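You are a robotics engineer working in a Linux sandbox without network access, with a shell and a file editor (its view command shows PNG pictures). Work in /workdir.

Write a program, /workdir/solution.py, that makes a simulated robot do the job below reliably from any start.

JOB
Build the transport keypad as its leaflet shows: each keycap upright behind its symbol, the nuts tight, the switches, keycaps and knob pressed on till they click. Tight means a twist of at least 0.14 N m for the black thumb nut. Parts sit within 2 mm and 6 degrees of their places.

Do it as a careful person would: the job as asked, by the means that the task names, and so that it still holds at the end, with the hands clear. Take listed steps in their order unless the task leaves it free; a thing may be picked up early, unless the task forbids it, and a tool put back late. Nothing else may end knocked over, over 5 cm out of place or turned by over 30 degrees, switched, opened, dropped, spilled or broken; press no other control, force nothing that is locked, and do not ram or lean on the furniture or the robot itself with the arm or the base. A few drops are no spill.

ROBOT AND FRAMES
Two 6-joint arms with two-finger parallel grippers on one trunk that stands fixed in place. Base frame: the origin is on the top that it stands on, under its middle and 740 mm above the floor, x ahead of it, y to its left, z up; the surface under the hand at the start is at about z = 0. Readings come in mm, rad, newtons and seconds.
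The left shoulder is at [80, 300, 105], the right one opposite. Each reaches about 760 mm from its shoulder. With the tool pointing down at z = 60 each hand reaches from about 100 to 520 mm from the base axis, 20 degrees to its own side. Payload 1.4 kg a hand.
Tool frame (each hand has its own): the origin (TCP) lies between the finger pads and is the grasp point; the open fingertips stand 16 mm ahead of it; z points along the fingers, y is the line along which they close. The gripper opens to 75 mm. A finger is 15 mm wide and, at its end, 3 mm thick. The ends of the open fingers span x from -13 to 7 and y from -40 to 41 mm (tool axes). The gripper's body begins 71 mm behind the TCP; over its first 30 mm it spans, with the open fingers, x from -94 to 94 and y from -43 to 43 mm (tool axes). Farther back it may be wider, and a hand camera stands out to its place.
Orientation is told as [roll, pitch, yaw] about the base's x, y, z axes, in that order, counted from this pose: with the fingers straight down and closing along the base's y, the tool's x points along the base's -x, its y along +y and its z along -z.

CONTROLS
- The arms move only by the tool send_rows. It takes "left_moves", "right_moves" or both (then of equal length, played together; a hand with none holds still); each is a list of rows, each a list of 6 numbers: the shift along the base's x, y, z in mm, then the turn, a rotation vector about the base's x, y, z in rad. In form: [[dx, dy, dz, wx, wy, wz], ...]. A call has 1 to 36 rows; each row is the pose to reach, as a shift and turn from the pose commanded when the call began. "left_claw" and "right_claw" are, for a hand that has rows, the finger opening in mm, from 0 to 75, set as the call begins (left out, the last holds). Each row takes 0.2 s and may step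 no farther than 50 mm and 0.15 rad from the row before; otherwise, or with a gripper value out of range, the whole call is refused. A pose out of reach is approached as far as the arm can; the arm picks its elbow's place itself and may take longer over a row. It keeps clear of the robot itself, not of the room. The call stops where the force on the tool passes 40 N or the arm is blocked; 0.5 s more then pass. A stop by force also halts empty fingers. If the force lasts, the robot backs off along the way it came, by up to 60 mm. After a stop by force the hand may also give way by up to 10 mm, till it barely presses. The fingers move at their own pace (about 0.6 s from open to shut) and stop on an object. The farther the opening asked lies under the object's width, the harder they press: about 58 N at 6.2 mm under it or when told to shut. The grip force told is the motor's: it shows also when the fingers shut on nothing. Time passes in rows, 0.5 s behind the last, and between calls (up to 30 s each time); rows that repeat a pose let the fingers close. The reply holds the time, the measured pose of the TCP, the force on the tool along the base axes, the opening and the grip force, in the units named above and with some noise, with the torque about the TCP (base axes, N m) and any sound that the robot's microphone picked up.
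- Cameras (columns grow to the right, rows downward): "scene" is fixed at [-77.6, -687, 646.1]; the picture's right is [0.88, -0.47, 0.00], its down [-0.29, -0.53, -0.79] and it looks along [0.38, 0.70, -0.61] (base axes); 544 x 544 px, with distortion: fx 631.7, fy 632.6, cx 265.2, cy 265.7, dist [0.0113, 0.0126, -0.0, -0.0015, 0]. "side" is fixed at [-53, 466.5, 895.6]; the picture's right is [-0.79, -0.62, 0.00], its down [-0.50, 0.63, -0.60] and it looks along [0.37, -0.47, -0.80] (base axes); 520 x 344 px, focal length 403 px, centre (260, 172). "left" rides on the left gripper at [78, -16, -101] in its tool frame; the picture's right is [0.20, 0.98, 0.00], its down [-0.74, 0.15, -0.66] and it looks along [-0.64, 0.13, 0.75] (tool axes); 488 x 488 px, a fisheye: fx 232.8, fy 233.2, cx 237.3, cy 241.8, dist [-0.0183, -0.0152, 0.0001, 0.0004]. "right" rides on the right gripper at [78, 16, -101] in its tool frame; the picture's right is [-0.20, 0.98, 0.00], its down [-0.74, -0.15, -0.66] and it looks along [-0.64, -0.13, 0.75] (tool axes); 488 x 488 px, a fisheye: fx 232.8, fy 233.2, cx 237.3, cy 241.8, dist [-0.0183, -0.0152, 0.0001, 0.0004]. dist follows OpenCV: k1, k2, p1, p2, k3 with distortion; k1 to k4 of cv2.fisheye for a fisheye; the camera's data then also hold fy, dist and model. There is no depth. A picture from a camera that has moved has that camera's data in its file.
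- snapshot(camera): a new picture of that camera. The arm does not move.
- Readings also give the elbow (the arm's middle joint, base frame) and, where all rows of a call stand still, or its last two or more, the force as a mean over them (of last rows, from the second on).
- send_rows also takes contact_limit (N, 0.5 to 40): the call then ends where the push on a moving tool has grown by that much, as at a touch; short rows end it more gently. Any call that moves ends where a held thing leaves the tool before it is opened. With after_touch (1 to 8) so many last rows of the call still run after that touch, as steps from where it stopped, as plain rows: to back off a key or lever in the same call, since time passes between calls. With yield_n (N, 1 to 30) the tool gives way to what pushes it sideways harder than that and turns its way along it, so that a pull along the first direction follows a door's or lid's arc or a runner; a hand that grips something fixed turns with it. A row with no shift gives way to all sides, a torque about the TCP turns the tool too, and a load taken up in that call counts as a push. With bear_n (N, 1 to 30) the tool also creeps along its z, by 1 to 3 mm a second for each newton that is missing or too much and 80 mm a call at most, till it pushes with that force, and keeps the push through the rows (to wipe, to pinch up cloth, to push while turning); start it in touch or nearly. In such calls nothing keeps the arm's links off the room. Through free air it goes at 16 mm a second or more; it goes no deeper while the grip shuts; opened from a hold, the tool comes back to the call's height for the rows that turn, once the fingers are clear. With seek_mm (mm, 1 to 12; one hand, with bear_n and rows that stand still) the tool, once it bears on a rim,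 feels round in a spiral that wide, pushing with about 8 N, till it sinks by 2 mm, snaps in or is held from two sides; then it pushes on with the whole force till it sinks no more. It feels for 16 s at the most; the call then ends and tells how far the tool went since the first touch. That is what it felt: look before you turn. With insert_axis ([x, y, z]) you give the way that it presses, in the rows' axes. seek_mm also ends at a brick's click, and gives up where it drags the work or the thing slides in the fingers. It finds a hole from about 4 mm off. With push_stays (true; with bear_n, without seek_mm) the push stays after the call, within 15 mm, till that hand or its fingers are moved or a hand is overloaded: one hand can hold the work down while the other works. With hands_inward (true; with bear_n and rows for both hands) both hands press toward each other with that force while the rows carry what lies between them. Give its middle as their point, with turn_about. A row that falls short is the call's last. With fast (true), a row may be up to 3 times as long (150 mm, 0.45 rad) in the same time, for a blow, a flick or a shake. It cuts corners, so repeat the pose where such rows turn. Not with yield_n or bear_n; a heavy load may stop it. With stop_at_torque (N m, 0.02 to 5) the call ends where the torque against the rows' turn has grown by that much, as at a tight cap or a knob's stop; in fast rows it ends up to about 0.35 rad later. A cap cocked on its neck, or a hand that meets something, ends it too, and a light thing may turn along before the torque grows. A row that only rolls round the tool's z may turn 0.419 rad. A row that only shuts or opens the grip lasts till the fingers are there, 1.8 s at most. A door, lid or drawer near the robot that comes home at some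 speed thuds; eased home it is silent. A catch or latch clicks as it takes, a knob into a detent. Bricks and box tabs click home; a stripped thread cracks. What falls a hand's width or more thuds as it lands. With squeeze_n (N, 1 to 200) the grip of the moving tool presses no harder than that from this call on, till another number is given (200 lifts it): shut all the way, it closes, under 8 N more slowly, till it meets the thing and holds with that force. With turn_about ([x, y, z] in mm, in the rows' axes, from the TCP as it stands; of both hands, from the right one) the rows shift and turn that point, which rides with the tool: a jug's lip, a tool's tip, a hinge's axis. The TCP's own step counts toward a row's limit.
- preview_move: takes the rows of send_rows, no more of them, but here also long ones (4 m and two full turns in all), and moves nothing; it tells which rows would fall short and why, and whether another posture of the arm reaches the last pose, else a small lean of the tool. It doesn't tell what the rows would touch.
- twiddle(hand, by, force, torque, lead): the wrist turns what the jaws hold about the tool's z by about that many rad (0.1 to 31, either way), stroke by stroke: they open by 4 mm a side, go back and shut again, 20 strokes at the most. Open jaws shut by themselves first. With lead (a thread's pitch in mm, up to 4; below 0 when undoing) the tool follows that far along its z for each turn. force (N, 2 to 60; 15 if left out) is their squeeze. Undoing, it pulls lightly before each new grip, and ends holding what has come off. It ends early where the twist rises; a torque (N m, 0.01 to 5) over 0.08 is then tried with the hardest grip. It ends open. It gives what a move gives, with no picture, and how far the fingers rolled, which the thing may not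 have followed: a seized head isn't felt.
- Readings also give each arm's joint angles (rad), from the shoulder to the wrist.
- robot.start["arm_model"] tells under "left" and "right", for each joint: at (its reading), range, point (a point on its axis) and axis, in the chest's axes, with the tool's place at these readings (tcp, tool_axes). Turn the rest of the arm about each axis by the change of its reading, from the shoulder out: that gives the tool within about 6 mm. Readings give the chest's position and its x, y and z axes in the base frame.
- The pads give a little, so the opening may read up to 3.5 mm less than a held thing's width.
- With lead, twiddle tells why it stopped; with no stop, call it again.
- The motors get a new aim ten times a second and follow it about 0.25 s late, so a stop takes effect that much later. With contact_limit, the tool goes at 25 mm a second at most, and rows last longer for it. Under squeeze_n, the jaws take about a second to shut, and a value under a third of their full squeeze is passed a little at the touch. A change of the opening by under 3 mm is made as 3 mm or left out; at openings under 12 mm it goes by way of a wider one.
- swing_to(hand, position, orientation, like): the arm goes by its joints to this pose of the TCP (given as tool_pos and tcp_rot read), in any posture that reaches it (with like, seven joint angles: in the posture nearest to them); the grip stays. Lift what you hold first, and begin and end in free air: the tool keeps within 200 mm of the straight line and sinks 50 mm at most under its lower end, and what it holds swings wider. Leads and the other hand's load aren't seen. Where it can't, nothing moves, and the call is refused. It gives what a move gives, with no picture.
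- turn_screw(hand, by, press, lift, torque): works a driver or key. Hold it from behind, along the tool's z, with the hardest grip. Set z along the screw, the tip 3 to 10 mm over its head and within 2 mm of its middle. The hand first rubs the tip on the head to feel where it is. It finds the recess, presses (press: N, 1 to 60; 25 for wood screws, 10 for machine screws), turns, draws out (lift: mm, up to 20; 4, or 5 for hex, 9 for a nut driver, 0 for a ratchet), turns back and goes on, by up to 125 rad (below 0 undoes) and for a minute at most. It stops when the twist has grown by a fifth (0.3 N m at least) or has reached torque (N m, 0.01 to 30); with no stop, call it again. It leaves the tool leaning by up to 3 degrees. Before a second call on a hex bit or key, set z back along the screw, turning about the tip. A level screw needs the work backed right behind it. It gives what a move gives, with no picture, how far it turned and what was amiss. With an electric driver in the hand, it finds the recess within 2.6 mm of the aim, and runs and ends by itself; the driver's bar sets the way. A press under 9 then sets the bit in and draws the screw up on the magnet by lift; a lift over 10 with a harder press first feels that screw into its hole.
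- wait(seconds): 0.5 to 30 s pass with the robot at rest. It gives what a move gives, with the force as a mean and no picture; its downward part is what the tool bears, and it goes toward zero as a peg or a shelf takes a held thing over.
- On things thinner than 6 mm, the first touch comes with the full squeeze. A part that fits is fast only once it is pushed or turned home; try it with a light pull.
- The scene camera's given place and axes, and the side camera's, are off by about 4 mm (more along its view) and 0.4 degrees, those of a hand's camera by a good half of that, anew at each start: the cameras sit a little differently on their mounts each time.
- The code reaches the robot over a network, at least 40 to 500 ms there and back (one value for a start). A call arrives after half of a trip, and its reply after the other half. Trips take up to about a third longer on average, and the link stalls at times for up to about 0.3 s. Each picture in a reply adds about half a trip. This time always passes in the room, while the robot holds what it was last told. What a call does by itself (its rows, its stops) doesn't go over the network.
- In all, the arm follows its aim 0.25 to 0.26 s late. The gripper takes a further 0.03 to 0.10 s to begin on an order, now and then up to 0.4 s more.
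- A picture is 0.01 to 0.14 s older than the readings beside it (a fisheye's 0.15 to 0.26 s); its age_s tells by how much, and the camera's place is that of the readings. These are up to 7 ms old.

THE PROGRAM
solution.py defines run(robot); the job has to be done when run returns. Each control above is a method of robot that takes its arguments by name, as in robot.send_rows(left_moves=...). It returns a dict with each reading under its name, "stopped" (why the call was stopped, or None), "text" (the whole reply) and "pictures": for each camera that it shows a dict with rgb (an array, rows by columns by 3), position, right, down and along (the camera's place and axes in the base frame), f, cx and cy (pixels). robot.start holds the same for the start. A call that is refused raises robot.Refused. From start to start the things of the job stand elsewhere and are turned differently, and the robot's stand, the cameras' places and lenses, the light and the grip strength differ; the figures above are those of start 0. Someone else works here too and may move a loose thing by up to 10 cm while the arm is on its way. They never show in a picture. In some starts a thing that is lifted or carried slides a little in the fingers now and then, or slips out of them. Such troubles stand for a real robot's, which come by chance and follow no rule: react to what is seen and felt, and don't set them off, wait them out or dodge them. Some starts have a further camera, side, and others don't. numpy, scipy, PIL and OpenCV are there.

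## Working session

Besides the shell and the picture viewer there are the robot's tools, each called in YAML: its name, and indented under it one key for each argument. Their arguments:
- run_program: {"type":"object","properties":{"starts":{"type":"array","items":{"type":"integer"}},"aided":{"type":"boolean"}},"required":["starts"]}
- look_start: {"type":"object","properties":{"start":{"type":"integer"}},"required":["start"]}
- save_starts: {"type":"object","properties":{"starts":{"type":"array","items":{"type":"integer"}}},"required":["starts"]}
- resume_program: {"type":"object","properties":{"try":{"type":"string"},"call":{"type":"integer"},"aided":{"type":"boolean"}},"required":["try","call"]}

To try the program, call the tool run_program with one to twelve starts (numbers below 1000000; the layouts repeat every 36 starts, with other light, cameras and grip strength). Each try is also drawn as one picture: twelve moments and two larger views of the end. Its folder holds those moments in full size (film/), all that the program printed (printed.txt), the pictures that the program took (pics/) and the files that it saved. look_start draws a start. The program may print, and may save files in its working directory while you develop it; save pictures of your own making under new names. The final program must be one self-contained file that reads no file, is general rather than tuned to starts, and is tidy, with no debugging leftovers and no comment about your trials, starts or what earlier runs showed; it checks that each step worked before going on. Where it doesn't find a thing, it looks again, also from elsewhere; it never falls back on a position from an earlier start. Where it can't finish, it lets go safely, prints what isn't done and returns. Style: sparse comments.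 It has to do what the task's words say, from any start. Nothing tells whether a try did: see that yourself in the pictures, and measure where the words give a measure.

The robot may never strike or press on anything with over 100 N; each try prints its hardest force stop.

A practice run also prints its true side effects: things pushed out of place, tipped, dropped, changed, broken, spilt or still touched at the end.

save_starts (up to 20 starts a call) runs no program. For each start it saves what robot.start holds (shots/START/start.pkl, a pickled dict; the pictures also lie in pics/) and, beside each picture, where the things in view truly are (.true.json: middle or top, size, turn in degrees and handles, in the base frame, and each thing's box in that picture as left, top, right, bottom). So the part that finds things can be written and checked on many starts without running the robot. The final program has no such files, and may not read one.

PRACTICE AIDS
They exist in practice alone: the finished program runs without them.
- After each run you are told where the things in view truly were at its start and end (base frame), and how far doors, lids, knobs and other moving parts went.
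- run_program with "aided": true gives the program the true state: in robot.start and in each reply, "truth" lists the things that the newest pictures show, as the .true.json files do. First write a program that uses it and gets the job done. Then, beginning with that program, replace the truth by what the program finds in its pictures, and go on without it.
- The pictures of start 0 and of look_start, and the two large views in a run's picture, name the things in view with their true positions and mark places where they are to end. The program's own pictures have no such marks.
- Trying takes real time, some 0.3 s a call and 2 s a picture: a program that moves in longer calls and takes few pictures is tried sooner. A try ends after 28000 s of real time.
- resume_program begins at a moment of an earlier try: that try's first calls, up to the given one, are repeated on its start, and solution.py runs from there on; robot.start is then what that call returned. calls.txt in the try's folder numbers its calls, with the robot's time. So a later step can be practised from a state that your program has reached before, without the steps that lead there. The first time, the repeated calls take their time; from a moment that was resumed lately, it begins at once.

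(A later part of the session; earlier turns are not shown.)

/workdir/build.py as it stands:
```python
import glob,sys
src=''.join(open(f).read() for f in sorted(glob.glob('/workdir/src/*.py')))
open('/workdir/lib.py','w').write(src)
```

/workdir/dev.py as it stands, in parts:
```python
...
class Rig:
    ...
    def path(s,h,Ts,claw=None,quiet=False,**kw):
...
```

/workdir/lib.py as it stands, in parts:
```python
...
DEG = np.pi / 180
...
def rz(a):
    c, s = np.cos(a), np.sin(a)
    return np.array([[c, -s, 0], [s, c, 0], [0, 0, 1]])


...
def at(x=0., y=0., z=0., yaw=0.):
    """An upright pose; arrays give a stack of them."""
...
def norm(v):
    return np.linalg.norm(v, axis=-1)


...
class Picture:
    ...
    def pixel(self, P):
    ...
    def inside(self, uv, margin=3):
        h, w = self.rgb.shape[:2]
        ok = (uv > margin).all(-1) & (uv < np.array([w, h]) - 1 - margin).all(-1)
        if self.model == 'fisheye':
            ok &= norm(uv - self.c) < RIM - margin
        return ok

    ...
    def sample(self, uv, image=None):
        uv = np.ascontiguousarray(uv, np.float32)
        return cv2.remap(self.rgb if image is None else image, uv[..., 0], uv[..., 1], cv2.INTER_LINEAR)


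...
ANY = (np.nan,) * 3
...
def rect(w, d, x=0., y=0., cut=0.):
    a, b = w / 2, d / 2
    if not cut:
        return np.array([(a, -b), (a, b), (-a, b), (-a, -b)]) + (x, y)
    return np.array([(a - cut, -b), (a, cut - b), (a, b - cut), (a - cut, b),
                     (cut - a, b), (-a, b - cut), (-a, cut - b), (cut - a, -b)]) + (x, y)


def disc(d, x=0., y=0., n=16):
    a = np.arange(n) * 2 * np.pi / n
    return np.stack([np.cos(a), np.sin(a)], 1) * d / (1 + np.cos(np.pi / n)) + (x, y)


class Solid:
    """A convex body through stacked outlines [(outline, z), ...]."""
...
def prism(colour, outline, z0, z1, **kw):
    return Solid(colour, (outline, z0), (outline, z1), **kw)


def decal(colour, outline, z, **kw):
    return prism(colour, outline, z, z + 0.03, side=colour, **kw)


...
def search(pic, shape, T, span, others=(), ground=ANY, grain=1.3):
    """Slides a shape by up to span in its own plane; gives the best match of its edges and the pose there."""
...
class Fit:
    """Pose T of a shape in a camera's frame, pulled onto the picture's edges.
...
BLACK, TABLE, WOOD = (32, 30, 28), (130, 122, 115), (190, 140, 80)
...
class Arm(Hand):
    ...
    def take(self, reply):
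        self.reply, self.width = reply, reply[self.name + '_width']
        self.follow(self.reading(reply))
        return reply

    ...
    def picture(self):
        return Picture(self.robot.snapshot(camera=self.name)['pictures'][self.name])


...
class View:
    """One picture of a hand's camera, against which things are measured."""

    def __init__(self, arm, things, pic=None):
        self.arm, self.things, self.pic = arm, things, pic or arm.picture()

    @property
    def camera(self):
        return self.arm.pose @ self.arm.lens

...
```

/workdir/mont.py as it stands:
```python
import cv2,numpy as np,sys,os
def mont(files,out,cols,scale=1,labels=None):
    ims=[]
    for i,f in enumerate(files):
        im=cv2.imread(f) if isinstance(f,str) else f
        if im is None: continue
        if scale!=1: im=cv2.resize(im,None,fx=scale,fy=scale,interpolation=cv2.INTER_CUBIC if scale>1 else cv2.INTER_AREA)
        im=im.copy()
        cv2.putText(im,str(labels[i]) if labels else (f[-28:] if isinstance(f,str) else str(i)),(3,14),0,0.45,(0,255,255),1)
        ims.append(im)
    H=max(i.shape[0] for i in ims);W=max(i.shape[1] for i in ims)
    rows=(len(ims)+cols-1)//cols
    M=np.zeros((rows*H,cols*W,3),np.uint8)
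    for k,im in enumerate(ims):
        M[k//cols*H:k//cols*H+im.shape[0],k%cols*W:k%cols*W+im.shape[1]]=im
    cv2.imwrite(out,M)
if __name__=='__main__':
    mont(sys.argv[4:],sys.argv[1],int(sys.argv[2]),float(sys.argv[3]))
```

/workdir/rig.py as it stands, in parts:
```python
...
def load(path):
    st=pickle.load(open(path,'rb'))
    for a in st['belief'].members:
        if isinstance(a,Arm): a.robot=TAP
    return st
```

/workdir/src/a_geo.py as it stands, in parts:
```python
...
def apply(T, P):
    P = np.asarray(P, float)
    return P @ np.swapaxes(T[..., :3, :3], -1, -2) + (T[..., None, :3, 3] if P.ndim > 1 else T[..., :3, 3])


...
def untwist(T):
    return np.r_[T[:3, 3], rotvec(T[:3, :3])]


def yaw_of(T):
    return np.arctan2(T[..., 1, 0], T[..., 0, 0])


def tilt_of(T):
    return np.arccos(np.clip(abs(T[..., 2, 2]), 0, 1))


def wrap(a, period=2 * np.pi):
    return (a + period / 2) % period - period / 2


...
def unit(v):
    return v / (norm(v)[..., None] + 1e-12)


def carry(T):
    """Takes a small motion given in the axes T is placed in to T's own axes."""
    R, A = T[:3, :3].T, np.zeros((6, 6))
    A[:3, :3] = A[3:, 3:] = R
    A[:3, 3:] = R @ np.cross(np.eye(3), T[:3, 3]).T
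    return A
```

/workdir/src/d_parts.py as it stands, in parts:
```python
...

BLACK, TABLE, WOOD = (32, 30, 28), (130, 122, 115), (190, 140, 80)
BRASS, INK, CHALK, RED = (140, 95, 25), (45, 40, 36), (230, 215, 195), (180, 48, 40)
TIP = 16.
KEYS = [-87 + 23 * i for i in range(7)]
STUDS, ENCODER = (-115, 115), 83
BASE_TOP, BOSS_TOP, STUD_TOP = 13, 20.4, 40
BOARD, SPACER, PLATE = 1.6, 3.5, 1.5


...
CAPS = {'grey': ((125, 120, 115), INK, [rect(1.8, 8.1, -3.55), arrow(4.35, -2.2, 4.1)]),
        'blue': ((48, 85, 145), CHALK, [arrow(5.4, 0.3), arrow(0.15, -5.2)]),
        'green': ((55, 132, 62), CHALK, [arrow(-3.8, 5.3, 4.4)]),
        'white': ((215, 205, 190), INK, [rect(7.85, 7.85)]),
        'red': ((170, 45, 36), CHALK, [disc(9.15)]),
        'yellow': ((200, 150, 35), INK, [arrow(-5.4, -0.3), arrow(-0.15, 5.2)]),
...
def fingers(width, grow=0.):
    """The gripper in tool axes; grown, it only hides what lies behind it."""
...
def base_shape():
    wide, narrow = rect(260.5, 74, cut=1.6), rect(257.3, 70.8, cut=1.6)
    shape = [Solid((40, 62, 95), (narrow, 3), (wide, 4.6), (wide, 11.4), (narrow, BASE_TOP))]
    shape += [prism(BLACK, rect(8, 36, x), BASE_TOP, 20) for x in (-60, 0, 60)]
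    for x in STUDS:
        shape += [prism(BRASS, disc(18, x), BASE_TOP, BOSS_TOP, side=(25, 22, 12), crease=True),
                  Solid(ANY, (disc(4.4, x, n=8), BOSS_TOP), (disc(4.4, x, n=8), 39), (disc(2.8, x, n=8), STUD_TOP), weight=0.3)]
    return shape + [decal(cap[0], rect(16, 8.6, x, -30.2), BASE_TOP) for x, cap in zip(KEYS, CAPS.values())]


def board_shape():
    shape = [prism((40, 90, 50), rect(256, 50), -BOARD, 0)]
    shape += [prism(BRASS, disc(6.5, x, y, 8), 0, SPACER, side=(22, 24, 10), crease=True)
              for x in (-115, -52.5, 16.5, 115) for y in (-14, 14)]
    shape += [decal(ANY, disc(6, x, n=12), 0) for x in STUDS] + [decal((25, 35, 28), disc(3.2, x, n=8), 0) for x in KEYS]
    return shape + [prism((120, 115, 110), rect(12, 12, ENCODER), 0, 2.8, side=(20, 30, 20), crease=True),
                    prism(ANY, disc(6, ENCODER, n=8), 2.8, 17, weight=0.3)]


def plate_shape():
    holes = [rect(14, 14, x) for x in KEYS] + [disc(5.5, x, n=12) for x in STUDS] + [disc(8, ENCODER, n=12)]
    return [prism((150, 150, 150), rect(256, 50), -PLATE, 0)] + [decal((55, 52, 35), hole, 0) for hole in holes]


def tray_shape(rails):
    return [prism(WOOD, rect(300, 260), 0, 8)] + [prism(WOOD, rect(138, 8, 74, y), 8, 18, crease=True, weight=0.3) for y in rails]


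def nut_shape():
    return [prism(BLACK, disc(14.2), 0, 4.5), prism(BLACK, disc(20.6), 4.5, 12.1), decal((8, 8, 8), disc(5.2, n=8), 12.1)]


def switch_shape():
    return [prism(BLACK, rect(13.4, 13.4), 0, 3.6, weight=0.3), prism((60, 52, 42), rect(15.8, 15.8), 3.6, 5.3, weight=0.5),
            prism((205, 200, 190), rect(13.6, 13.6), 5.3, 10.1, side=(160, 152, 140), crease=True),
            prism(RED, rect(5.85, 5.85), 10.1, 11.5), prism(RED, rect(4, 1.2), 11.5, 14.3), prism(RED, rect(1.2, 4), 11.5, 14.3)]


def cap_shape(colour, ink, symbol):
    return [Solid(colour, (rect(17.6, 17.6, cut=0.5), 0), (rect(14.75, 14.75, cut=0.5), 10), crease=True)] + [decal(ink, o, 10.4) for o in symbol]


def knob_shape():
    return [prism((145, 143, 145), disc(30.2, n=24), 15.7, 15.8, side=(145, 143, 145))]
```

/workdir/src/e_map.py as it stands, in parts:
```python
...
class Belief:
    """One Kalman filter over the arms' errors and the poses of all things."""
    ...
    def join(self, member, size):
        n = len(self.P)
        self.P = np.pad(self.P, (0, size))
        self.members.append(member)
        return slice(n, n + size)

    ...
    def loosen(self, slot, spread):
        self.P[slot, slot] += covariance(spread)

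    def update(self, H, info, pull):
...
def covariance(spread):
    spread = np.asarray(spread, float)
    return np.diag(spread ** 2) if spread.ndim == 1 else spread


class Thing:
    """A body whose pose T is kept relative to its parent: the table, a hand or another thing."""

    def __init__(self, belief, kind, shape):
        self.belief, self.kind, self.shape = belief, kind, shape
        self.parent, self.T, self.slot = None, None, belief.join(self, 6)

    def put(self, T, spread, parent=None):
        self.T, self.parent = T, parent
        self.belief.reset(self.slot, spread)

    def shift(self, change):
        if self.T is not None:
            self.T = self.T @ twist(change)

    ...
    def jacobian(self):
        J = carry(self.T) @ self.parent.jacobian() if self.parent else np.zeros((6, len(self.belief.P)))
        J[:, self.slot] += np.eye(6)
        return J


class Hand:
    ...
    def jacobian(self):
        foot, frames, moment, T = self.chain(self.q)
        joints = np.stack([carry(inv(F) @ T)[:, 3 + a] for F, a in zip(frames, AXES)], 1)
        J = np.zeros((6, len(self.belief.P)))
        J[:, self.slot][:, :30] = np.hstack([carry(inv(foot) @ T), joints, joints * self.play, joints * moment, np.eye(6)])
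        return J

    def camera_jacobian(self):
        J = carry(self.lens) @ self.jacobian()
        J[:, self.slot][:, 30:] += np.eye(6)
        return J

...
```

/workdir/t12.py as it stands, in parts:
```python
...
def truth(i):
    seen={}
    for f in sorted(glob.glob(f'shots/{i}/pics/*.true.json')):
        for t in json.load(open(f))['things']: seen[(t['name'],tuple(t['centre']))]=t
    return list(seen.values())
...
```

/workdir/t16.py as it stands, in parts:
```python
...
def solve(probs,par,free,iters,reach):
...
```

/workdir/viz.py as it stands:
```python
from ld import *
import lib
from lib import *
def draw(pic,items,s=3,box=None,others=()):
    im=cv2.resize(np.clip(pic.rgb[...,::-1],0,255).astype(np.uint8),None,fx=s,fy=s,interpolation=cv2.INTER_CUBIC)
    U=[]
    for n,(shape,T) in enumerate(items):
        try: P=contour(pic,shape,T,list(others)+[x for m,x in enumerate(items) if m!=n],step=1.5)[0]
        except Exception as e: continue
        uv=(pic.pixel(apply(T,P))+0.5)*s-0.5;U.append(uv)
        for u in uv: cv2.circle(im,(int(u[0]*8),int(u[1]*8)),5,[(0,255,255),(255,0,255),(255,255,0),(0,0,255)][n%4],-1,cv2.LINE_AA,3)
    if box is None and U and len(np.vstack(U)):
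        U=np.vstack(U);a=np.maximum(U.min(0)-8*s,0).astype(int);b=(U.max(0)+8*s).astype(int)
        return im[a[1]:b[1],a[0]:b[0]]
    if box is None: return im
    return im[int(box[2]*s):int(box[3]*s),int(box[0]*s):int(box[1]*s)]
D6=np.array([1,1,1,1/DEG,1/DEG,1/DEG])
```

View /workdir/v/a.png

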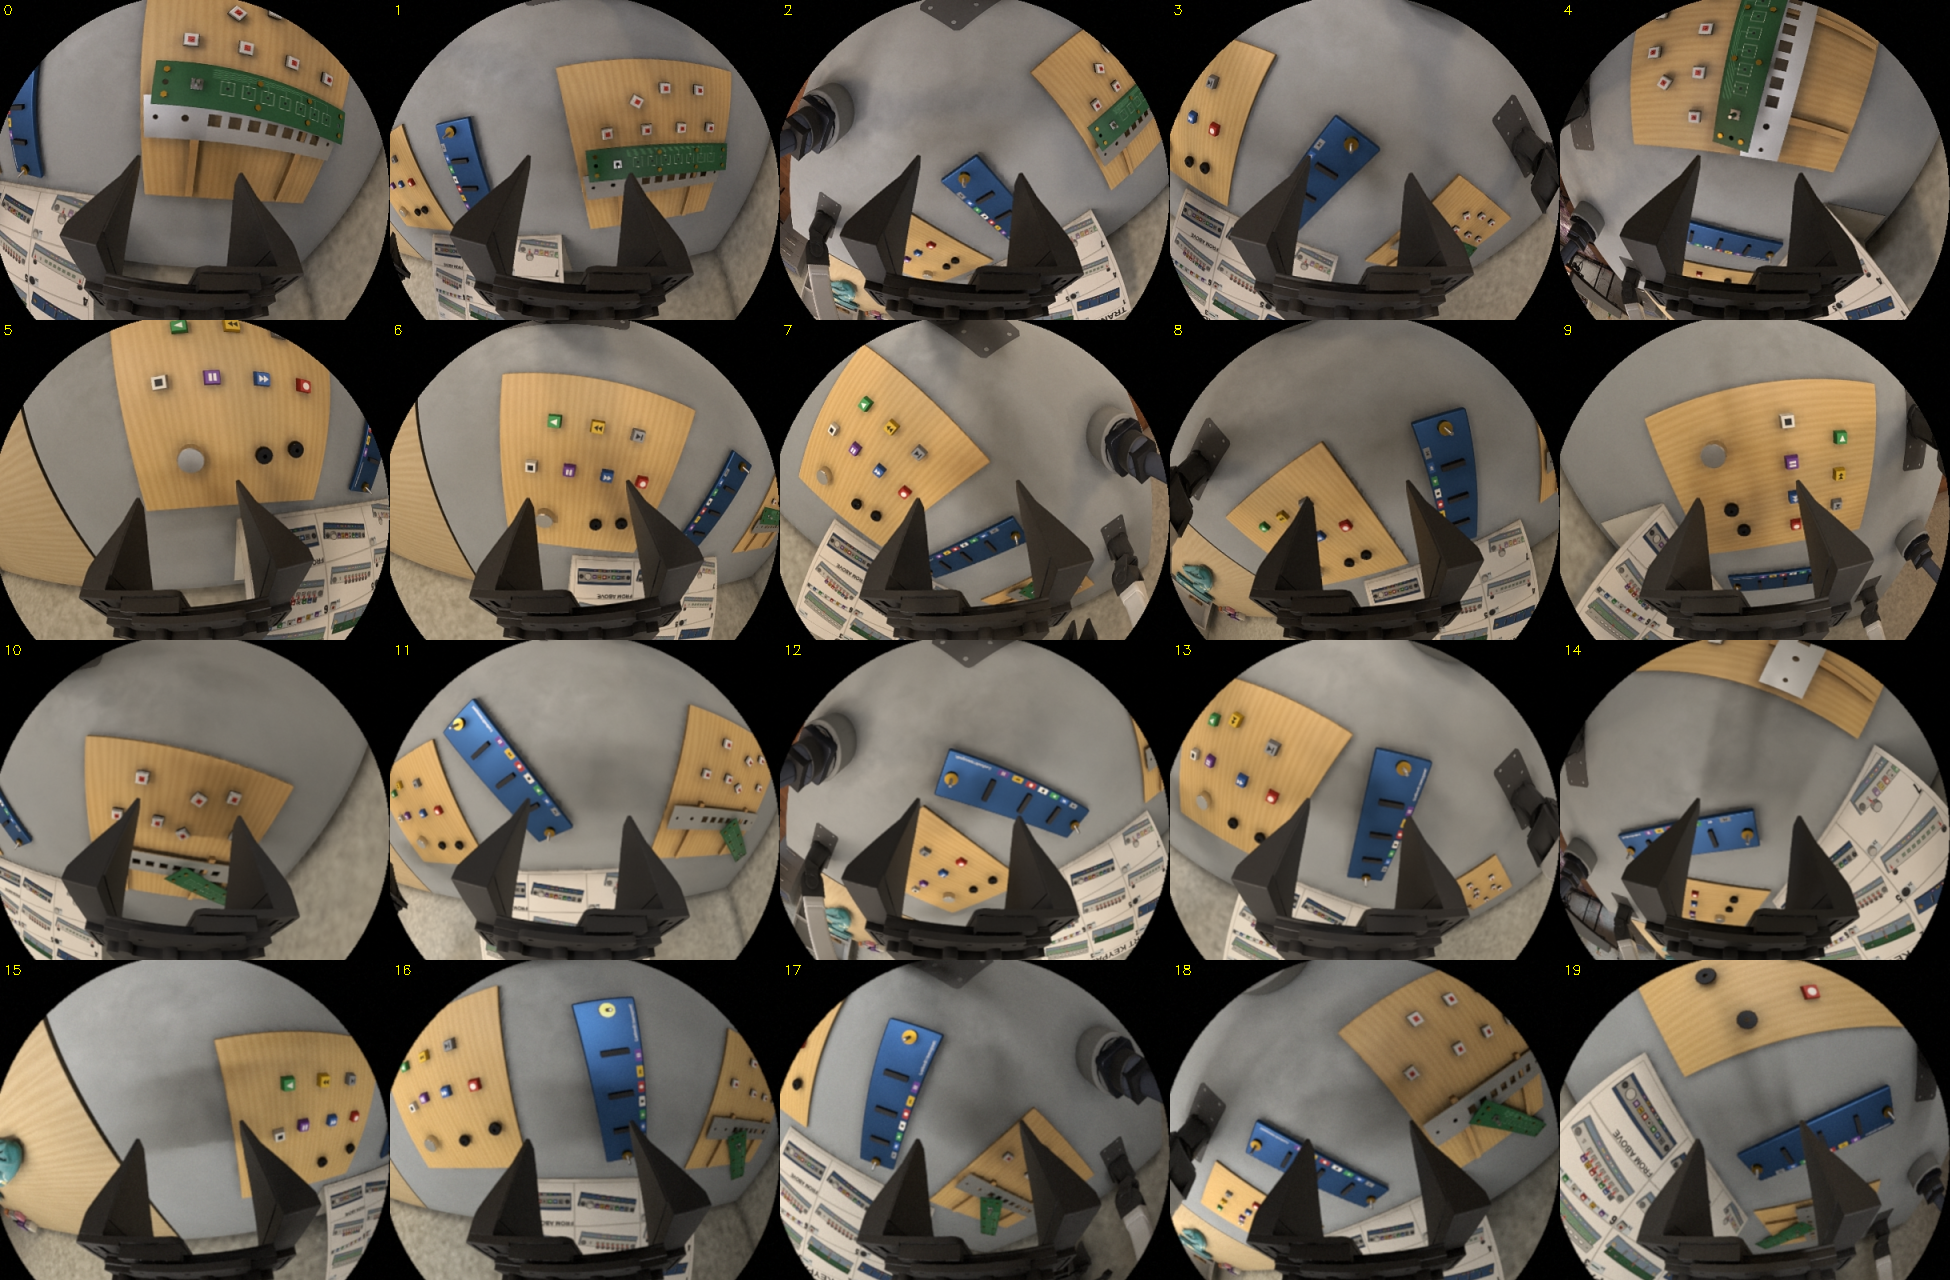

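```bash
cd /workdir && python - <<'EOF'
import pickle,sys,numpy as np;sys.path.insert(0,'/workdir')
from lib import *
import cv2
np.set_printoptions(precision=2,suppress=True,linewidth=200)
from scipy.cluster.vq import kmeans2
def tint(c): l=np.log(np.asarray(c,float)+10);return l-l.mean(-1,keepdims=True)
print('model',[tint(c)-tint(TABLE) for c in(WOOD,(40,62,95),(40,90,50))],tint(TABLE))
for st in(37,39,42,43,44,48,51,54,57,58,61,69):
    p=pickle.load(open(f'/workdir/runs/015_start{st}/survey.pkl','rb'))[0]
    px=np.vstack([np.asarray(p[n]['pic']['rgb'])[20:220:3,80:400:3].reshape(-1,3) for n in(0,2,3,4,5,7)]).astype(float);px=px[px.max(1)>45]
    t=tint(px);c=np.array([tint(x) for x in(TABLE,WOOD,(40,62,95),(40,90,50))])
    for _ in range(6):
        k=norm(t[:,None]-c).argmin(1);c=np.array([np.median(t[k==i],0) if (k==i).any() else c[i] for i in range(4)])
    print(st,c[0],*(c[1:]-c[0]),[int(np.median(px[k==i].mean(1))) for i in range(4)])
EOF
```

```text
model [array([ 0.3 ,  0.08, -0.38]), array([-0.43, -0.  ,  0.43]), array([-0.35,  0.4 , -0.05])] [ 0.06 -0.   -0.06]
37 [ 0.02  0.01 -0.04] [ 0.25  0.05 -0.3 ] [-0.42  0.01  0.41] [-0.18  0.26 -0.07] [133, 117, 107, 49]
39 [ 0.05  0.03 -0.08] [ 0.25  0.06 -0.31] [-0.41  0.    0.4 ] [-0.21  0.29 -0.08] [143, 134, 83, 49]
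42 [ 0.06  0.01 -0.08] [ 0.23  0.05 -0.28] [-0.42 -0.    0.42] [-0.19  0.26 -0.06] [100, 125, 106, 55]
43 [ 0.04 -0.   -0.03] [ 0.25  0.05 -0.31] [-0.41  0.    0.4 ] [-0.17  0.26 -0.08] [128, 114, 60, 52]
numpy/_core/fromnumeric.py:3860: RuntimeWarning: Mean of empty slice.
  return _methods._mean(a, axis=axis, dtype=dtype,
numpy/_core/_methods.py:144: RuntimeWarning: invalid value encountered in scalar divide
  ret = ret.dtype.type(ret / rcount)
Traceback (most recent call last):
  File "<stdin>", line 14, in <module>
ValueError: cannot convert float NaN to integer
```

```bash
cd /workdir && python - <<'EOF'
s=open('src/d_parts.py').read()
s=s.replace("BLACK, TABLE, WOOD = (32, 30, 28), (130, 122, 115), (190, 140, 80)\n","TABLE, WOOD, NAVY, GREEN = (130, 122, 115), (185, 142, 88), (40, 62, 95), (48, 78, 50)\nBLACK, METAL = (32, 30, 28), (150, 147, 145)\n")
s=s.replace("Solid((40, 62, 95),","Solid(NAVY,").replace("prism((40, 90, 50),","prism(GREEN,")
s=s.replace("BASE_TOP, BOSS_TOP, STUD_TOP = 13, 20.4, 40\nBOARD, SPACER, PLATE = 1.6, 3.5, 1.5\n","BASE_TOP, BOSS_TOP, BOARD_TOP, PLATE_TOP, STUD_TOP = 13, 20.6, 22.3, 27.6, 40\nBOARD, SPACER, PLATE, TRAY_TOP, RAIL_TOP = 1.6, 3.7, 1.6, 8, 18\n")
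s=s.replace('''def plate_shape():
    holes = [rect(14, 14, x) for x in KEYS] + [disc(5.5, x, n=12) for x in STUDS] + [disc(8, ENCODER, n=12)]
    return [prism((150, 150, 150), rect(256, 50), -PLATE, 0)] + [decal((55, 52, 35), hole, 0) for hole in holes]''','''def plate_shape(below=(105, 80, 50)):
    holes = [rect(14, 14, x) for x in KEYS] + [disc(5.5, x, n=12) for x in STUDS] + [disc(8, ENCODER, n=12)]
    return [prism(METAL, rect(256, 50), -PLATE, 0)] + [decal(below, hole, 0) for hole in holes]''')
s=s.replace("return [prism(WOOD, rect(300, 260), 0, 8)] + [prism(WOOD, rect(138, 8, 74, y), 8, 18, crease=True, weight=0.3) for y in rails]","""shape = [prism(WOOD, rect(300, 260), 0, TRAY_TOP, side=(135, 102, 62))]
    return shape + [prism(WOOD, rect(138, 8, 74, y), TRAY_TOP, RAIL_TOP, crease=True, weight=0.3) for y in rails]""")
s=s.replace("return [prism((145, 143, 145), disc(30.2, n=24), 15.7, 15.8, side=(145, 143, 145))]","return [prism(ANY, disc(30, n=24), 0, 15.7, weight=0), decal((145, 143, 145), disc(30.2, n=24), 15.8)]")
s=s.replace("prism(RED, rect(4, 1.2), 11.5, 14.3), prism(RED, rect(1.2, 4), 11.5, 14.3)]","prism(RED, rect(3, 3), 11.5, 14.3, weight=0.3)]")
open('src/d_parts.py','w').write(s)
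s=open('src/e_map.py').read()
s=s.replace('''    def __init__(self, belief, kind, shape):
        self.belief, self.kind, self.shape = belief, kind, shape
''','''    def __init__(self, belief, kind, shape, turns=1):
        self.belief, self.kind, self.shape, self.turns = belief, kind, shape, turns
        self.size = np.ptp(np.vstack([s.A for s in shape]), axis=0)
        self.large = self.size[0] > 100
''')
s=s.replace('''    def shift(self, change):
        if self.T is not None:''','''    def loosen(self, spread):
        self.belief.loosen(self.slot, spread)

    def shift(self, change):
        if self.T is not None:''')
open('src/e_map.py','w').write(s)
EOF
cat > src/g_see.py <<'EOF'

# ---------------------------------------------------------------- measuring

FLOOR = (.12, .12, .12, .002, .002, .002)
LYING = (10, 10, .1, .001, .001, .15)
NUDGED = (2, 2, 0, 0, 0, .05)


def tint(rgb):
    light = np.log(np.maximum(rgb, 0) + 10.)
    return light - light.mean(-1, keepdims=True)


def material(tints):
    return norm(tints[..., None, :] - tint(np.array([TABLE, WOOD, NAVY, GREEN]))).argmin(-1)


def colour_cast(pic):
    """How a camera tints the grey table top."""
    rgb = pic.rgb[20:240:3, 60:-60:3].reshape(-1, 3)
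    tints, cast = tint(rgb[rgb.min(1) > 50]) - tint(TABLE), np.zeros(3)
    for radius in (0.2, 0.15, 0.1):
        cast = np.median(np.vstack([tints[norm(tints - cast) < radius], cast]), 0)
    return cast


class View:
    """One picture of a hand's camera, against which things are measured."""

    def __init__(self, arm, things, pic=None):
        self.arm, self.things, self.pic = arm, things, pic or arm.picture()

    @property
    def camera(self):
        return self.arm.pose @ self.arm.lens

    def scene(self, *without):
        to_camera = inv(self.camera)
        return [(fingers(self.arm.width, 1.2), inv(self.arm.lens))] + [
            (t.shape, to_camera @ t.pose) for t in self.things if t.T is not None and t not in without]

    def accept(self, H, fit):
        blunt = inv(np.eye(6) + fit.info @ covariance(FLOOR))
        self.arm.belief.update(H, blunt @ fit.info, blunt @ fit.pull)

    def fit_fingers(self):
        Z, P = inv(self.arm.lens), self.arm.belief.P
        H = np.zeros((6, len(P)))
        H[:, self.arm.slot][:, 30:] = -carry(Z)
        fit = Fit(self.pic, fingers(self.arm.width), Z, H @ P @ H.T + covariance(FLOOR), ground=(150, 130, 100), reach=(8, 4, 2))
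        if fit.score > 0.5:
            self.accept(H, fit)

    def fit(self, thing):
        Z = inv(self.camera) @ thing.pose
        H = thing.jacobian() - carry(Z) @ self.arm.camera_jacobian()
        S = H @ self.arm.belief.P @ H.T + covariance(FLOOR)
        doubt, others = np.sqrt(np.diag(S)) * np.repeat([1, thing.size[0] / 2], 3), self.scene(thing)
        start = search(self.pic, thing.shape, Z, np.clip(3 * doubt[:2].max(), 4, 16), others, TABLE)[1]
        tries = [(start, (3, 2, 2))]
        if thing.large and doubt.max() > 1.5:
            tries += [(T, (12, 8, 5, 3, 2)) for T in (start, Z)]
        fit = max((Fit(self.pic, thing.shape, Z, S, others, TABLE, reach, T) for T, reach in tries), key=lambda f: f.count)
        step = untwist(inv(Z) @ fit.T)
        fit.surprise = step @ np.linalg.solve(S, step)
        return H, fit

    def see(self, thing, least=0.5):
        """Measure a thing at about the place where it is expected."""
        H, fit = self.fit(thing)
        if fit.score > least and fit.surprise > 30:
            thing.loosen(NUDGED)
            H, fit = self.fit(thing)
        if fit.score <= least or fit.count < 12 or fit.surprise > 60:
            return False
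        self.accept(H, fit)
        return True

    def choose(self, thing, poses, spread, least):
        """Take the thing to lie at whichever of these poses fits best, if any does."""
        def merit(T):
            thing.put(T, spread)
            return self.fit(thing)[1].count

        thing.put(max(poses, key=merit), spread)
        if not self.see(thing, least):
            thing.T = None
        return thing.T is not None

    def overhead(self, z, grain, far):
        """The picture laid onto a level plane: places, colours, and colours and heights as expected."""
        C, steps = self.camera, np.arange(-far, far, grain)
        P = np.stack(np.broadcast_arrays(C[0, 3] + steps, C[1, 3] + steps[:, None], z), -1)
        rays = unit(apply(inv(C), P))
        uv = self.pic.pixel(rays)
        depth, expected = np.full(P.shape[:2], np.inf), np.full(P.shape, -1.)
        k = self.pic.inside(uv) & (norm(P - C[:3, 3]) < np.hypot(far, C[2, 3]))
        depth[k], expected[k], _ = cast(self.scene(), rays[k], TABLE)
        height = np.maximum(C[2, 3] + (rays @ C[2, :3]) * depth, 0)
        return P, self.pic.sample(uv), expected, np.where(expected[..., 0] < 0, np.inf, height)

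    def find_large(self, thing, z, spread, within=np.inf):
        """Look for a thing's rectangle where its colour shows unexplained."""
        P, rgb, expected, height = self.overhead(z, 4, 480)
        own = material(tint(thing.shape[0].colours[-1]))
        evidence = np.where(material(tint(rgb) - self.arm.cast) == own, material(tint(expected)) != own, -1.) * (height < z + 2)
        steps = np.arange(-10 - thing.size[0] // 6, 11 + thing.size[0] // 6) * 4
        best = 0.4, None
        for yaw in np.arange(-90, 90, 3) * DEG:
            edge = (abs(np.stack(np.meshgrid(steps, steps), -1) @ rz(yaw)[:2, :2]) - thing.size[:2] / 2).max(-1)
            inner, outer = edge < 0, (edge > 4) & (edge < 16)
            match = cv2.filter2D(evidence, -1, (inner / inner.sum() - outer / outer.sum()) / 2, borderType=cv2.BORDER_CONSTANT)
            if match.max() > best[0] and abs(yaw) < within:
                best = match.max(), at(*P.reshape(-1, 3)[match.argmax(), :2], z * (z > BASE_TOP), yaw)
        if best[1] is None:
            return False
        return self.choose(thing, best[1] @ at(yaw=np.array([0, np.pi])[:1 + (within > np.pi)]), spread, 0.55)

    def spots(self):
        """Places, best first, where something small shows that is not known."""
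        P, rgb, _, height = self.overhead(16, 2, 330)
        light = np.log(rgb + 10.) - np.log(cv2.medianBlur(rgb.astype(np.uint8), 25) + 10.)
        odd = norm(light - 0.7 * light.mean(-1, keepdims=True)) * ~ndimage.binary_dilation(height > TRAY_TOP + 1, iterations=2)
        odd = ndimage.gaussian_filter(np.minimum(odd, 0.35), 2.5)
        peaks = (odd == ndimage.maximum_filter(odd, 11)) & (odd > 0.1)
        return P[peaks][np.argsort(-odd[peaks])]

    def off_colour(self, thing, T):
        """How far the picture's colours lie from those of a thing at T."""
        Z, steps = inv(self.camera) @ T, np.linspace(-6, 6, 9)
        rays = unit(apply(Z, np.stack(np.broadcast_arrays(steps, steps[:, None], min(thing.size[2], 15) - 1), -1))).reshape(-1, 3)
        _, colour, owner = cast([(thing.shape, Z), (fingers(self.arm.width, 1.2), inv(self.arm.lens))], rays)
        k = (owner == 0) & ~np.isnan(colour[:, 0])
        if k.sum() < 50:
            return np.inf
        rgb = self.pic.sample(self.pic.pixel(rays[None, k]))[0]
        shade = np.log((rgb + 10).mean() / (colour[k] + 10).mean())
        return norm((tint(rgb) - self.arm.cast - tint(colour[k])).mean(0)) + 0.15 * max(abs(shade) - 0.3, 0)

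    def find_small(self, parts, ground):
        """Try each kind of part on every unexplained spot."""
        kinds = {part.kind: part for part in parts}.values()
        for x, y, _ in self.spots()[:16]:
            if all(part.T is not None for part in parts):
                break
            T, guesses, others = at(x, y, ground(x, y)), [], self.scene()
            off = [self.off_colour(part, T) for part in kinds]
            for part in (p for p, o in zip(kinds, off) if o < min(min(off) + 0.12, 0.35)):
                yaws = np.arange(0, 2 * np.pi / part.turns - 0.01, np.pi / 8)
                Z = max((search(self.pic, part.shape, Z, 6, others, TABLE) for Z in inv(self.camera) @ T @ at(yaw=yaws)), key=lambda m: m[0])[1]
                fit = Fit(self.pic, part.shape, Z, (3, 3, 1, .01, .01, .2), others, TABLE, (3, 2, 2))
                pose = self.camera @ fit.T
                guesses.append((fit.score - 1.5 * self.off_colour(part, pose), part.kind, at(*pose[:2, 3], T[2, 3], yaw_of(pose))))
            merit, kind, T = max(guesses, key=lambda g: g[0], default=(0, None, None))
            missing = [part for part in parts if part.kind == kind and part.T is None]
            if missing and merit > 0.35:
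                self.choose(missing[0], [T], LYING, 0.5)

EOF
python build.py; cat > t22.py <<'EOF'
from viz import *
import sys,time,glob
from t12 import truth
np.set_printoptions(precision=1,suppress=True,linewidth=200)
class FR: pass
def play(st,seq=((0,2),(0,3),(0,7),(1,2),(1,3),(1,7),(0,5),(1,5),(0,4),(1,4)),verbose=False):
    S=pickle.load(open(f'runs/015_start{st}/survey.pkl','rb'));r=FR();r.start=dict(S[0][0]['reply'],pictures=dict(left=S[0][0]['pic'],right=S[1][0]['pic']))
    b=Belief();A=[Arm(r,b,n) for n in('left','right')]
    rack,tray,base,board,plate=big=[Thing(b,'rack',tray_shape((-65,65))),Thing(b,'tray',tray_shape(())),Thing(b,'base',base_shape()),Thing(b,'board',board_shape()),Thing(b,'plate',plate_shape())]
    parts=[Thing(b,'nut',nut_shape(),24) for _ in range(2)]+[Thing(b,'switch',switch_shape(),4) for _ in range(7)]+[Thing(b,k,cap_shape(*c),{'white':4,'red':4,'purple':2}.get(k,1)) for k,c in CAPS.items()]+[Thing(b,'knob',knob_shape(),24)]
    th=big+parts
    def ground(x,y): return 8 if any(t.T is not None and (abs(apply(inv(t.T),(x,y,0)))[:2]<(150,130)).all() for t in(rack,tray)) else 0
    for k in(0,1): View(A[k],th,Picture(S[k][0]['pic'])).fit_fingers();A[k].cast=colour_cast(Picture(S[k][2]['pic']))
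    log=[];t0=time.process_time()
    for k,n in seq:
        a=A[k];a.take(S[k][n]['reply']);a.play=S[k][n]['play'];v=View(a,th,Picture(S[k][n]['pic']));before=[t.T is None for t in th]
        fails=[]
        for t in th:
            if t.T is not None:
                H,f=v.fit(t)
                if f.count>12 and f.score>.3 or verbose:
                    if not v.see(t): fails.append('%s:%.2f/%d/%d'%(t.kind,f.score,f.count,f.surprise))
        own=(rack,tray)[k]
        if own.T is None: v.find_large(own,8,LYING,.7)
        if own.T is not None:
            if base.T is None: v.find_large(base,13,LYING)
            if k==0 and board.T is None: v.find_large(board,18,(10,10,8,.2,.12,.1))
            if k==0 and plate.T is None and board.T is not None: v.find_large(plate,19.6,(10,10,.3,.004,.004,.1))
            v.find_small(parts,ground)
        log.append('%s%d+%s'%('LR'[k],n,''.join(t.kind[:2] for t,x in zip(th,before) if x and t.T is not None))+(' !'+','.join(fails) if fails else ''))
    T=truth(st%36);err=[]
    for t in th:
        if t.T is None: err.append(t.kind+' MISSING');continue
        c=[x for x in T if t.kind in x['name'].split() and (t.kind!='switch' or x['size'][0]<30)]
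        if not c: continue
        x=min(c,key=lambda x:norm(np.array(x['centre'][:2])-t.T[:2,3]));d=norm(np.array(x['centre'][:2])-apply(t.T,(0,0,7.7 if t is board else 0))[:2]);y=wrap(yaw_of(t.T)-x['yaw']*DEG,2*np.pi/t.turns)/DEG*(t.turns<9)
        if d>3 or abs(y)>3 or t is board and abs(tilt_of(t.T)/DEG-x['tilt'])>2: err.append('%s d%.0f y%.0f t%.0f'%(t.kind,d,y,tilt_of(t.T)/DEG))
    print(st,'%.0fs'%(time.process_time()-t0),' '.join(log),'\n    ERR',err,flush=True)
    return b,A,th
if __name__=='__main__':
    for st in map(int,sys.argv[1:]): play(st)
EOF
export OMP_NUM_THREADS=1 OPENBLAS_NUM_THREADS=1; python t22.py 37 39 42 43 44 48 > o1.txt 2>&1 & python t22.py 51 54 57 58 61 69 > o2.txt 2>&1; wait; cat o1.txt o2.txt
```

```text
37 14s L2+rababoplswswswswswswsw L3+ L7+ R2+trnunugrblgrwhreyepu R3+ R7+kn L5+ R5+ L4+ R4+ 
    ERR ['base d12 y1 t0', 'board d20 y1 t8', 'plate d19 y1 t1', 'nut d14 y0 t0', 'nut d14 y-0 t0', 'switch d18 y1 t0', 'switch d16 y1 t0', 'switch d15 y1 t0', 'switch d14 y1 t0', 'switch d17 y1 t0', 'switch d15 y1 t0', 'switch d14 y1 t0', 'grey d9 y1 t0', 'blue d11 y1 t0', 'green d9 y1 t0', 'white d12 y0 t0']
39 14s L2+rabaswswswswswswsw L3+ L7+ R2+trnugrgrwhreyepu R3+nubl R7+kn L5+bopl R5+ L4+ !grey:0.31/12/1,blue:0.41/15/0 R4+ 
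    ERR ['plate d25 y0 t0', 'nut d5 y0 t0', 'switch d6 y0 t0', 'switch d5 y-0 t0', 'switch d4 y-0 t0', 'switch d5 y0 t0', 'switch d3 y1 t0', 'switch d4 y-0 t0', 'grey d4 y0 t0', 'blue d4 y-0 t0', 'green d8 y-0 t0', 'white d7 y-0 t0']
42 24s L2+raswswswswswswwh L3+bopl !white:0.49/16/1 L7+ R2+trbanunugrblgrreyepu !board:0.44/50/10,plate:0.47/64/19,switch:0.44/13/10 R3+ R7+ L5+ !board:0.47/127/32,switch:0.49/15/3 R5+ L4+ !switch:0.44/21/25,switch:0.34/15/0,white:0.34/21/39 R4+ !plate:0.33/66/70 
    ERR ['base d11 y3 t0', 'board d12 y2 t12', 'plate d9 y2 t1', 'nut d22 y0 t0', 'nut d20 y-0 t0', 'switch d12 y3 t0', 'switch d7 y3 t0', 'switch d7 y1 t0', 'switch d12 y2 t0', 'switch d5 y2 t0', 'switch d8 y2 t0', 'switch MISSING', 'grey d17 y3 t0', 'blue d20 y2 t0', 'green d22 y93 t0', 'white d600 y2 t0', 'knob MISSING']
43 28s L2+rababoswswswswswswsw L3+ L7+ R2+trnunugrblgrwhreyepu R3+ R7+kn L5+ R5+ L4+ R4+ 
    ERR ['base d8 y1 t0', 'board d11 y1 t18', 'plate MISSING', 'nut d8 y-0 t0', 'nut d7 y-0 t0', 'switch d13 y-1 t0', 'switch d11 y2 t0', 'switch d12 y1 t0', 'switch d9 y1 t0', 'switch d9 y1 t0', 'switch d10 y1 t0', 'switch d9 y2 t0', 'grey d4 y1 t0', 'blue d7 y1 t0', 'green d7 y1 t0', 'white d9 y0 t0']
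44 30s L2+raswswswswswswsw L3+bo L7+pl R2+trbanugrblgrwhreyepu !rack:0.50/60/2 R3+nu R7+kn L5+ !board:0.46/112/20 R5+ L4+ !switch:0.48/18/0 R4+ 
    ERR ['base d21 y-0 t0', 'board d28 y0 t5', 'plate d22 y0 t1', 'nut d24 y0 t0', 'nut d24 y0 t0', 'switch d23 y-1 t0', 'switch d23 y0 t0', 'switch d23 y-0 t0', 'switch d22 y0 t0', 'switch d24 y-0 t0', 'switch d23 y0 t0', 'switch d22 y-0 t0', 'grey d21 y1 t0', 'blue d22 y0 t0', 'green d21 y-89 t0', 'white d23 y-1 t0']
48 32s L2+rababoplswswsw L3+gr L7+sw R2+trblgrwhreyekn R3+pu !tray:0.77/174/123 R7+nunu L5+ R5+ L4+ R4+ !tray:0.70/152/381 
    ERR ['base d7 y-1 t0', 'board d6 y-0 t7', 'plate d4 y-0 t1', 'nut d11 y-0 t0', 'nut d10 y-0 t0', 'switch d4 y-2 t0', 'switch d6 y0 t0', 'switch d5 y-1 t0', 'switch d6 y-0 t0', 'switch MISSING', 'switch MISSING', 'switch MISSING', 'grey d10 y179 t0', 'blue d12 y-0 t0', 'green d13 y-0 t0', 'white d14 y-1 t0']
51 18s L2+rababoplswswswsw L3+gr L7+sw R2+trblgrwhreyepukn R3+ R7+nunu L5+ R5+ L4+ R4+ 
    ERR ['base d8 y-0 t0', 'board d5 y-1 t1', 'plate d8 y-0 t1', 'nut d13 y-0 t0', 'nut d13 y-0 t0', 'switch d8 y1 t0', 'switch d7 y0 t0', 'switch d9 y3 t0', 'switch d9 y-0 t0', 'switch d9 y-0 t0', 'switch MISSING', 'switch MISSING', 'grey d4 y83 t0', 'blue d11 y-2 t0', 'green d10 y-1 t0', 'white d12 y-0 t0']
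54 14s L2+rababoswswswswswswsw L3+ L7+ R2+ !board:0.44/15/1 R3+trnugrblgrwhyepu R7+nurekn L5+ R5+ L4+ !board:0.41/17/2 R4+ 
    ERR ['base d17 y0 t0', 'board d20 y-0 t2', 'plate MISSING', 'nut d19 y-0 t0', 'nut d18 y-0 t0', 'switch d18 y-0 t0', 'switch d16 y0 t0', 'switch d18 y1 t0', 'switch d17 y0 t0', 'switch d16 y0 t0', 'switch d18 y1 t0', 'switch d18 y-1 t0', 'grey d14 y-0 t0', 'blue d16 y1 t0', 'green d14 y0 t0', 'white d17 y0 t0']
57 30s L2+raswswswswswsw L3+sw L7+ R2+trbanunugrwhreye R3+ !switch:0.42/14/2 R7+bl L5+ R5+ L4+bopl R4+ 
    ERR ['base d11 y2 t0', 'board d13 y2 t17', 'plate d9 y2 t0', 'nut d19 y0 t0', 'nut d15 y0 t0', 'switch d4 y2 t0', 'switch d5 y1 t0', 'switch d5 y1 t0', 'switch d7 y1 t0', 'switch d5 y1 t0', 'grey d111 y-178 t0', 'blue d17 y2 t0', 'green MISSING', 'white d22 y-1 t0', 'purple MISSING', 'knob MISSING']
58 31s L2+rababoswswswswswswsw L3+ L7+ R2+trnugrwhyekn R3+gr R7+nurepu L5+pl R5+ L4+bl R4+ !red:0.49/13/0 
    ERR ['base d15 y2 t0', 'board d20 y1 t10', 'plate d37 y-178 t0', 'nut d13 y-0 t0', 'nut d13 y-0 t0', 'switch d20 y2 t0', 'switch d18 y2 t0', 'switch d18 y1 t0', 'switch d17 y2 t0', 'switch d17 y1 t0', 'switch d16 y2 t0', 'switch d15 y1 t0', 'grey d7 y2 t0', 'blue d10 y0 t0', 'green d8 y0 t0', 'white d10 y1 t0']
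61 23s L2+rababoplswswswswswswsw L3+ !plate:0.34/43/0 L7+ R2+trnugrblgrwhreyepu R3+nu R7+kn L5+ R5+ L4+ R4+ 
    ERR ['base d4 y-0 t0', 'board d6 y-1 t3', 'plate d7 y0 t0', 'nut d3 y-0 t0', 'switch d9 y-1 t0', 'switch d9 y-1 t0', 'switch d7 y-1 t0', 'switch d7 y-2 t0', 'switch d6 y-1 t0', 'switch d5 y-1 t0', 'switch d6 y-0 t0', 'grey d5 y1 t0', 'blue d4 y0 t0', 'green d7 y-0 t0', 'white d5 y-0 t0']
69 29s L2+rababoplswswswswswswsw L3+ !board:0.32/57/17 L7+ !board:0.32/49/7 R2+ R3+trnunugrreyepu R7+blgrwh L5+ !board:0.40/88/99 R5+kn L4+ R4+ !board:0.31/24/44,plate:0.44/62/11 
    ERR ['base d10 y-2 t0', 'board d44 y173 t5', 'plate d8 y-1 t1', 'nut d15 y0 t0', 'nut d17 y0 t0', 'switch d6 y-3 t0', 'switch d5 y-2 t0', 'switch d4 y-1 t0', 'switch d5 y-1 t0', 'switch d3 y-1 t0', 'switch d4 y-1 t0', 'grey d13 y-1 t0', 'blue d15 y-1 t0', 'green d16 y-2 t0', 'white d18 y-2 t0']
```

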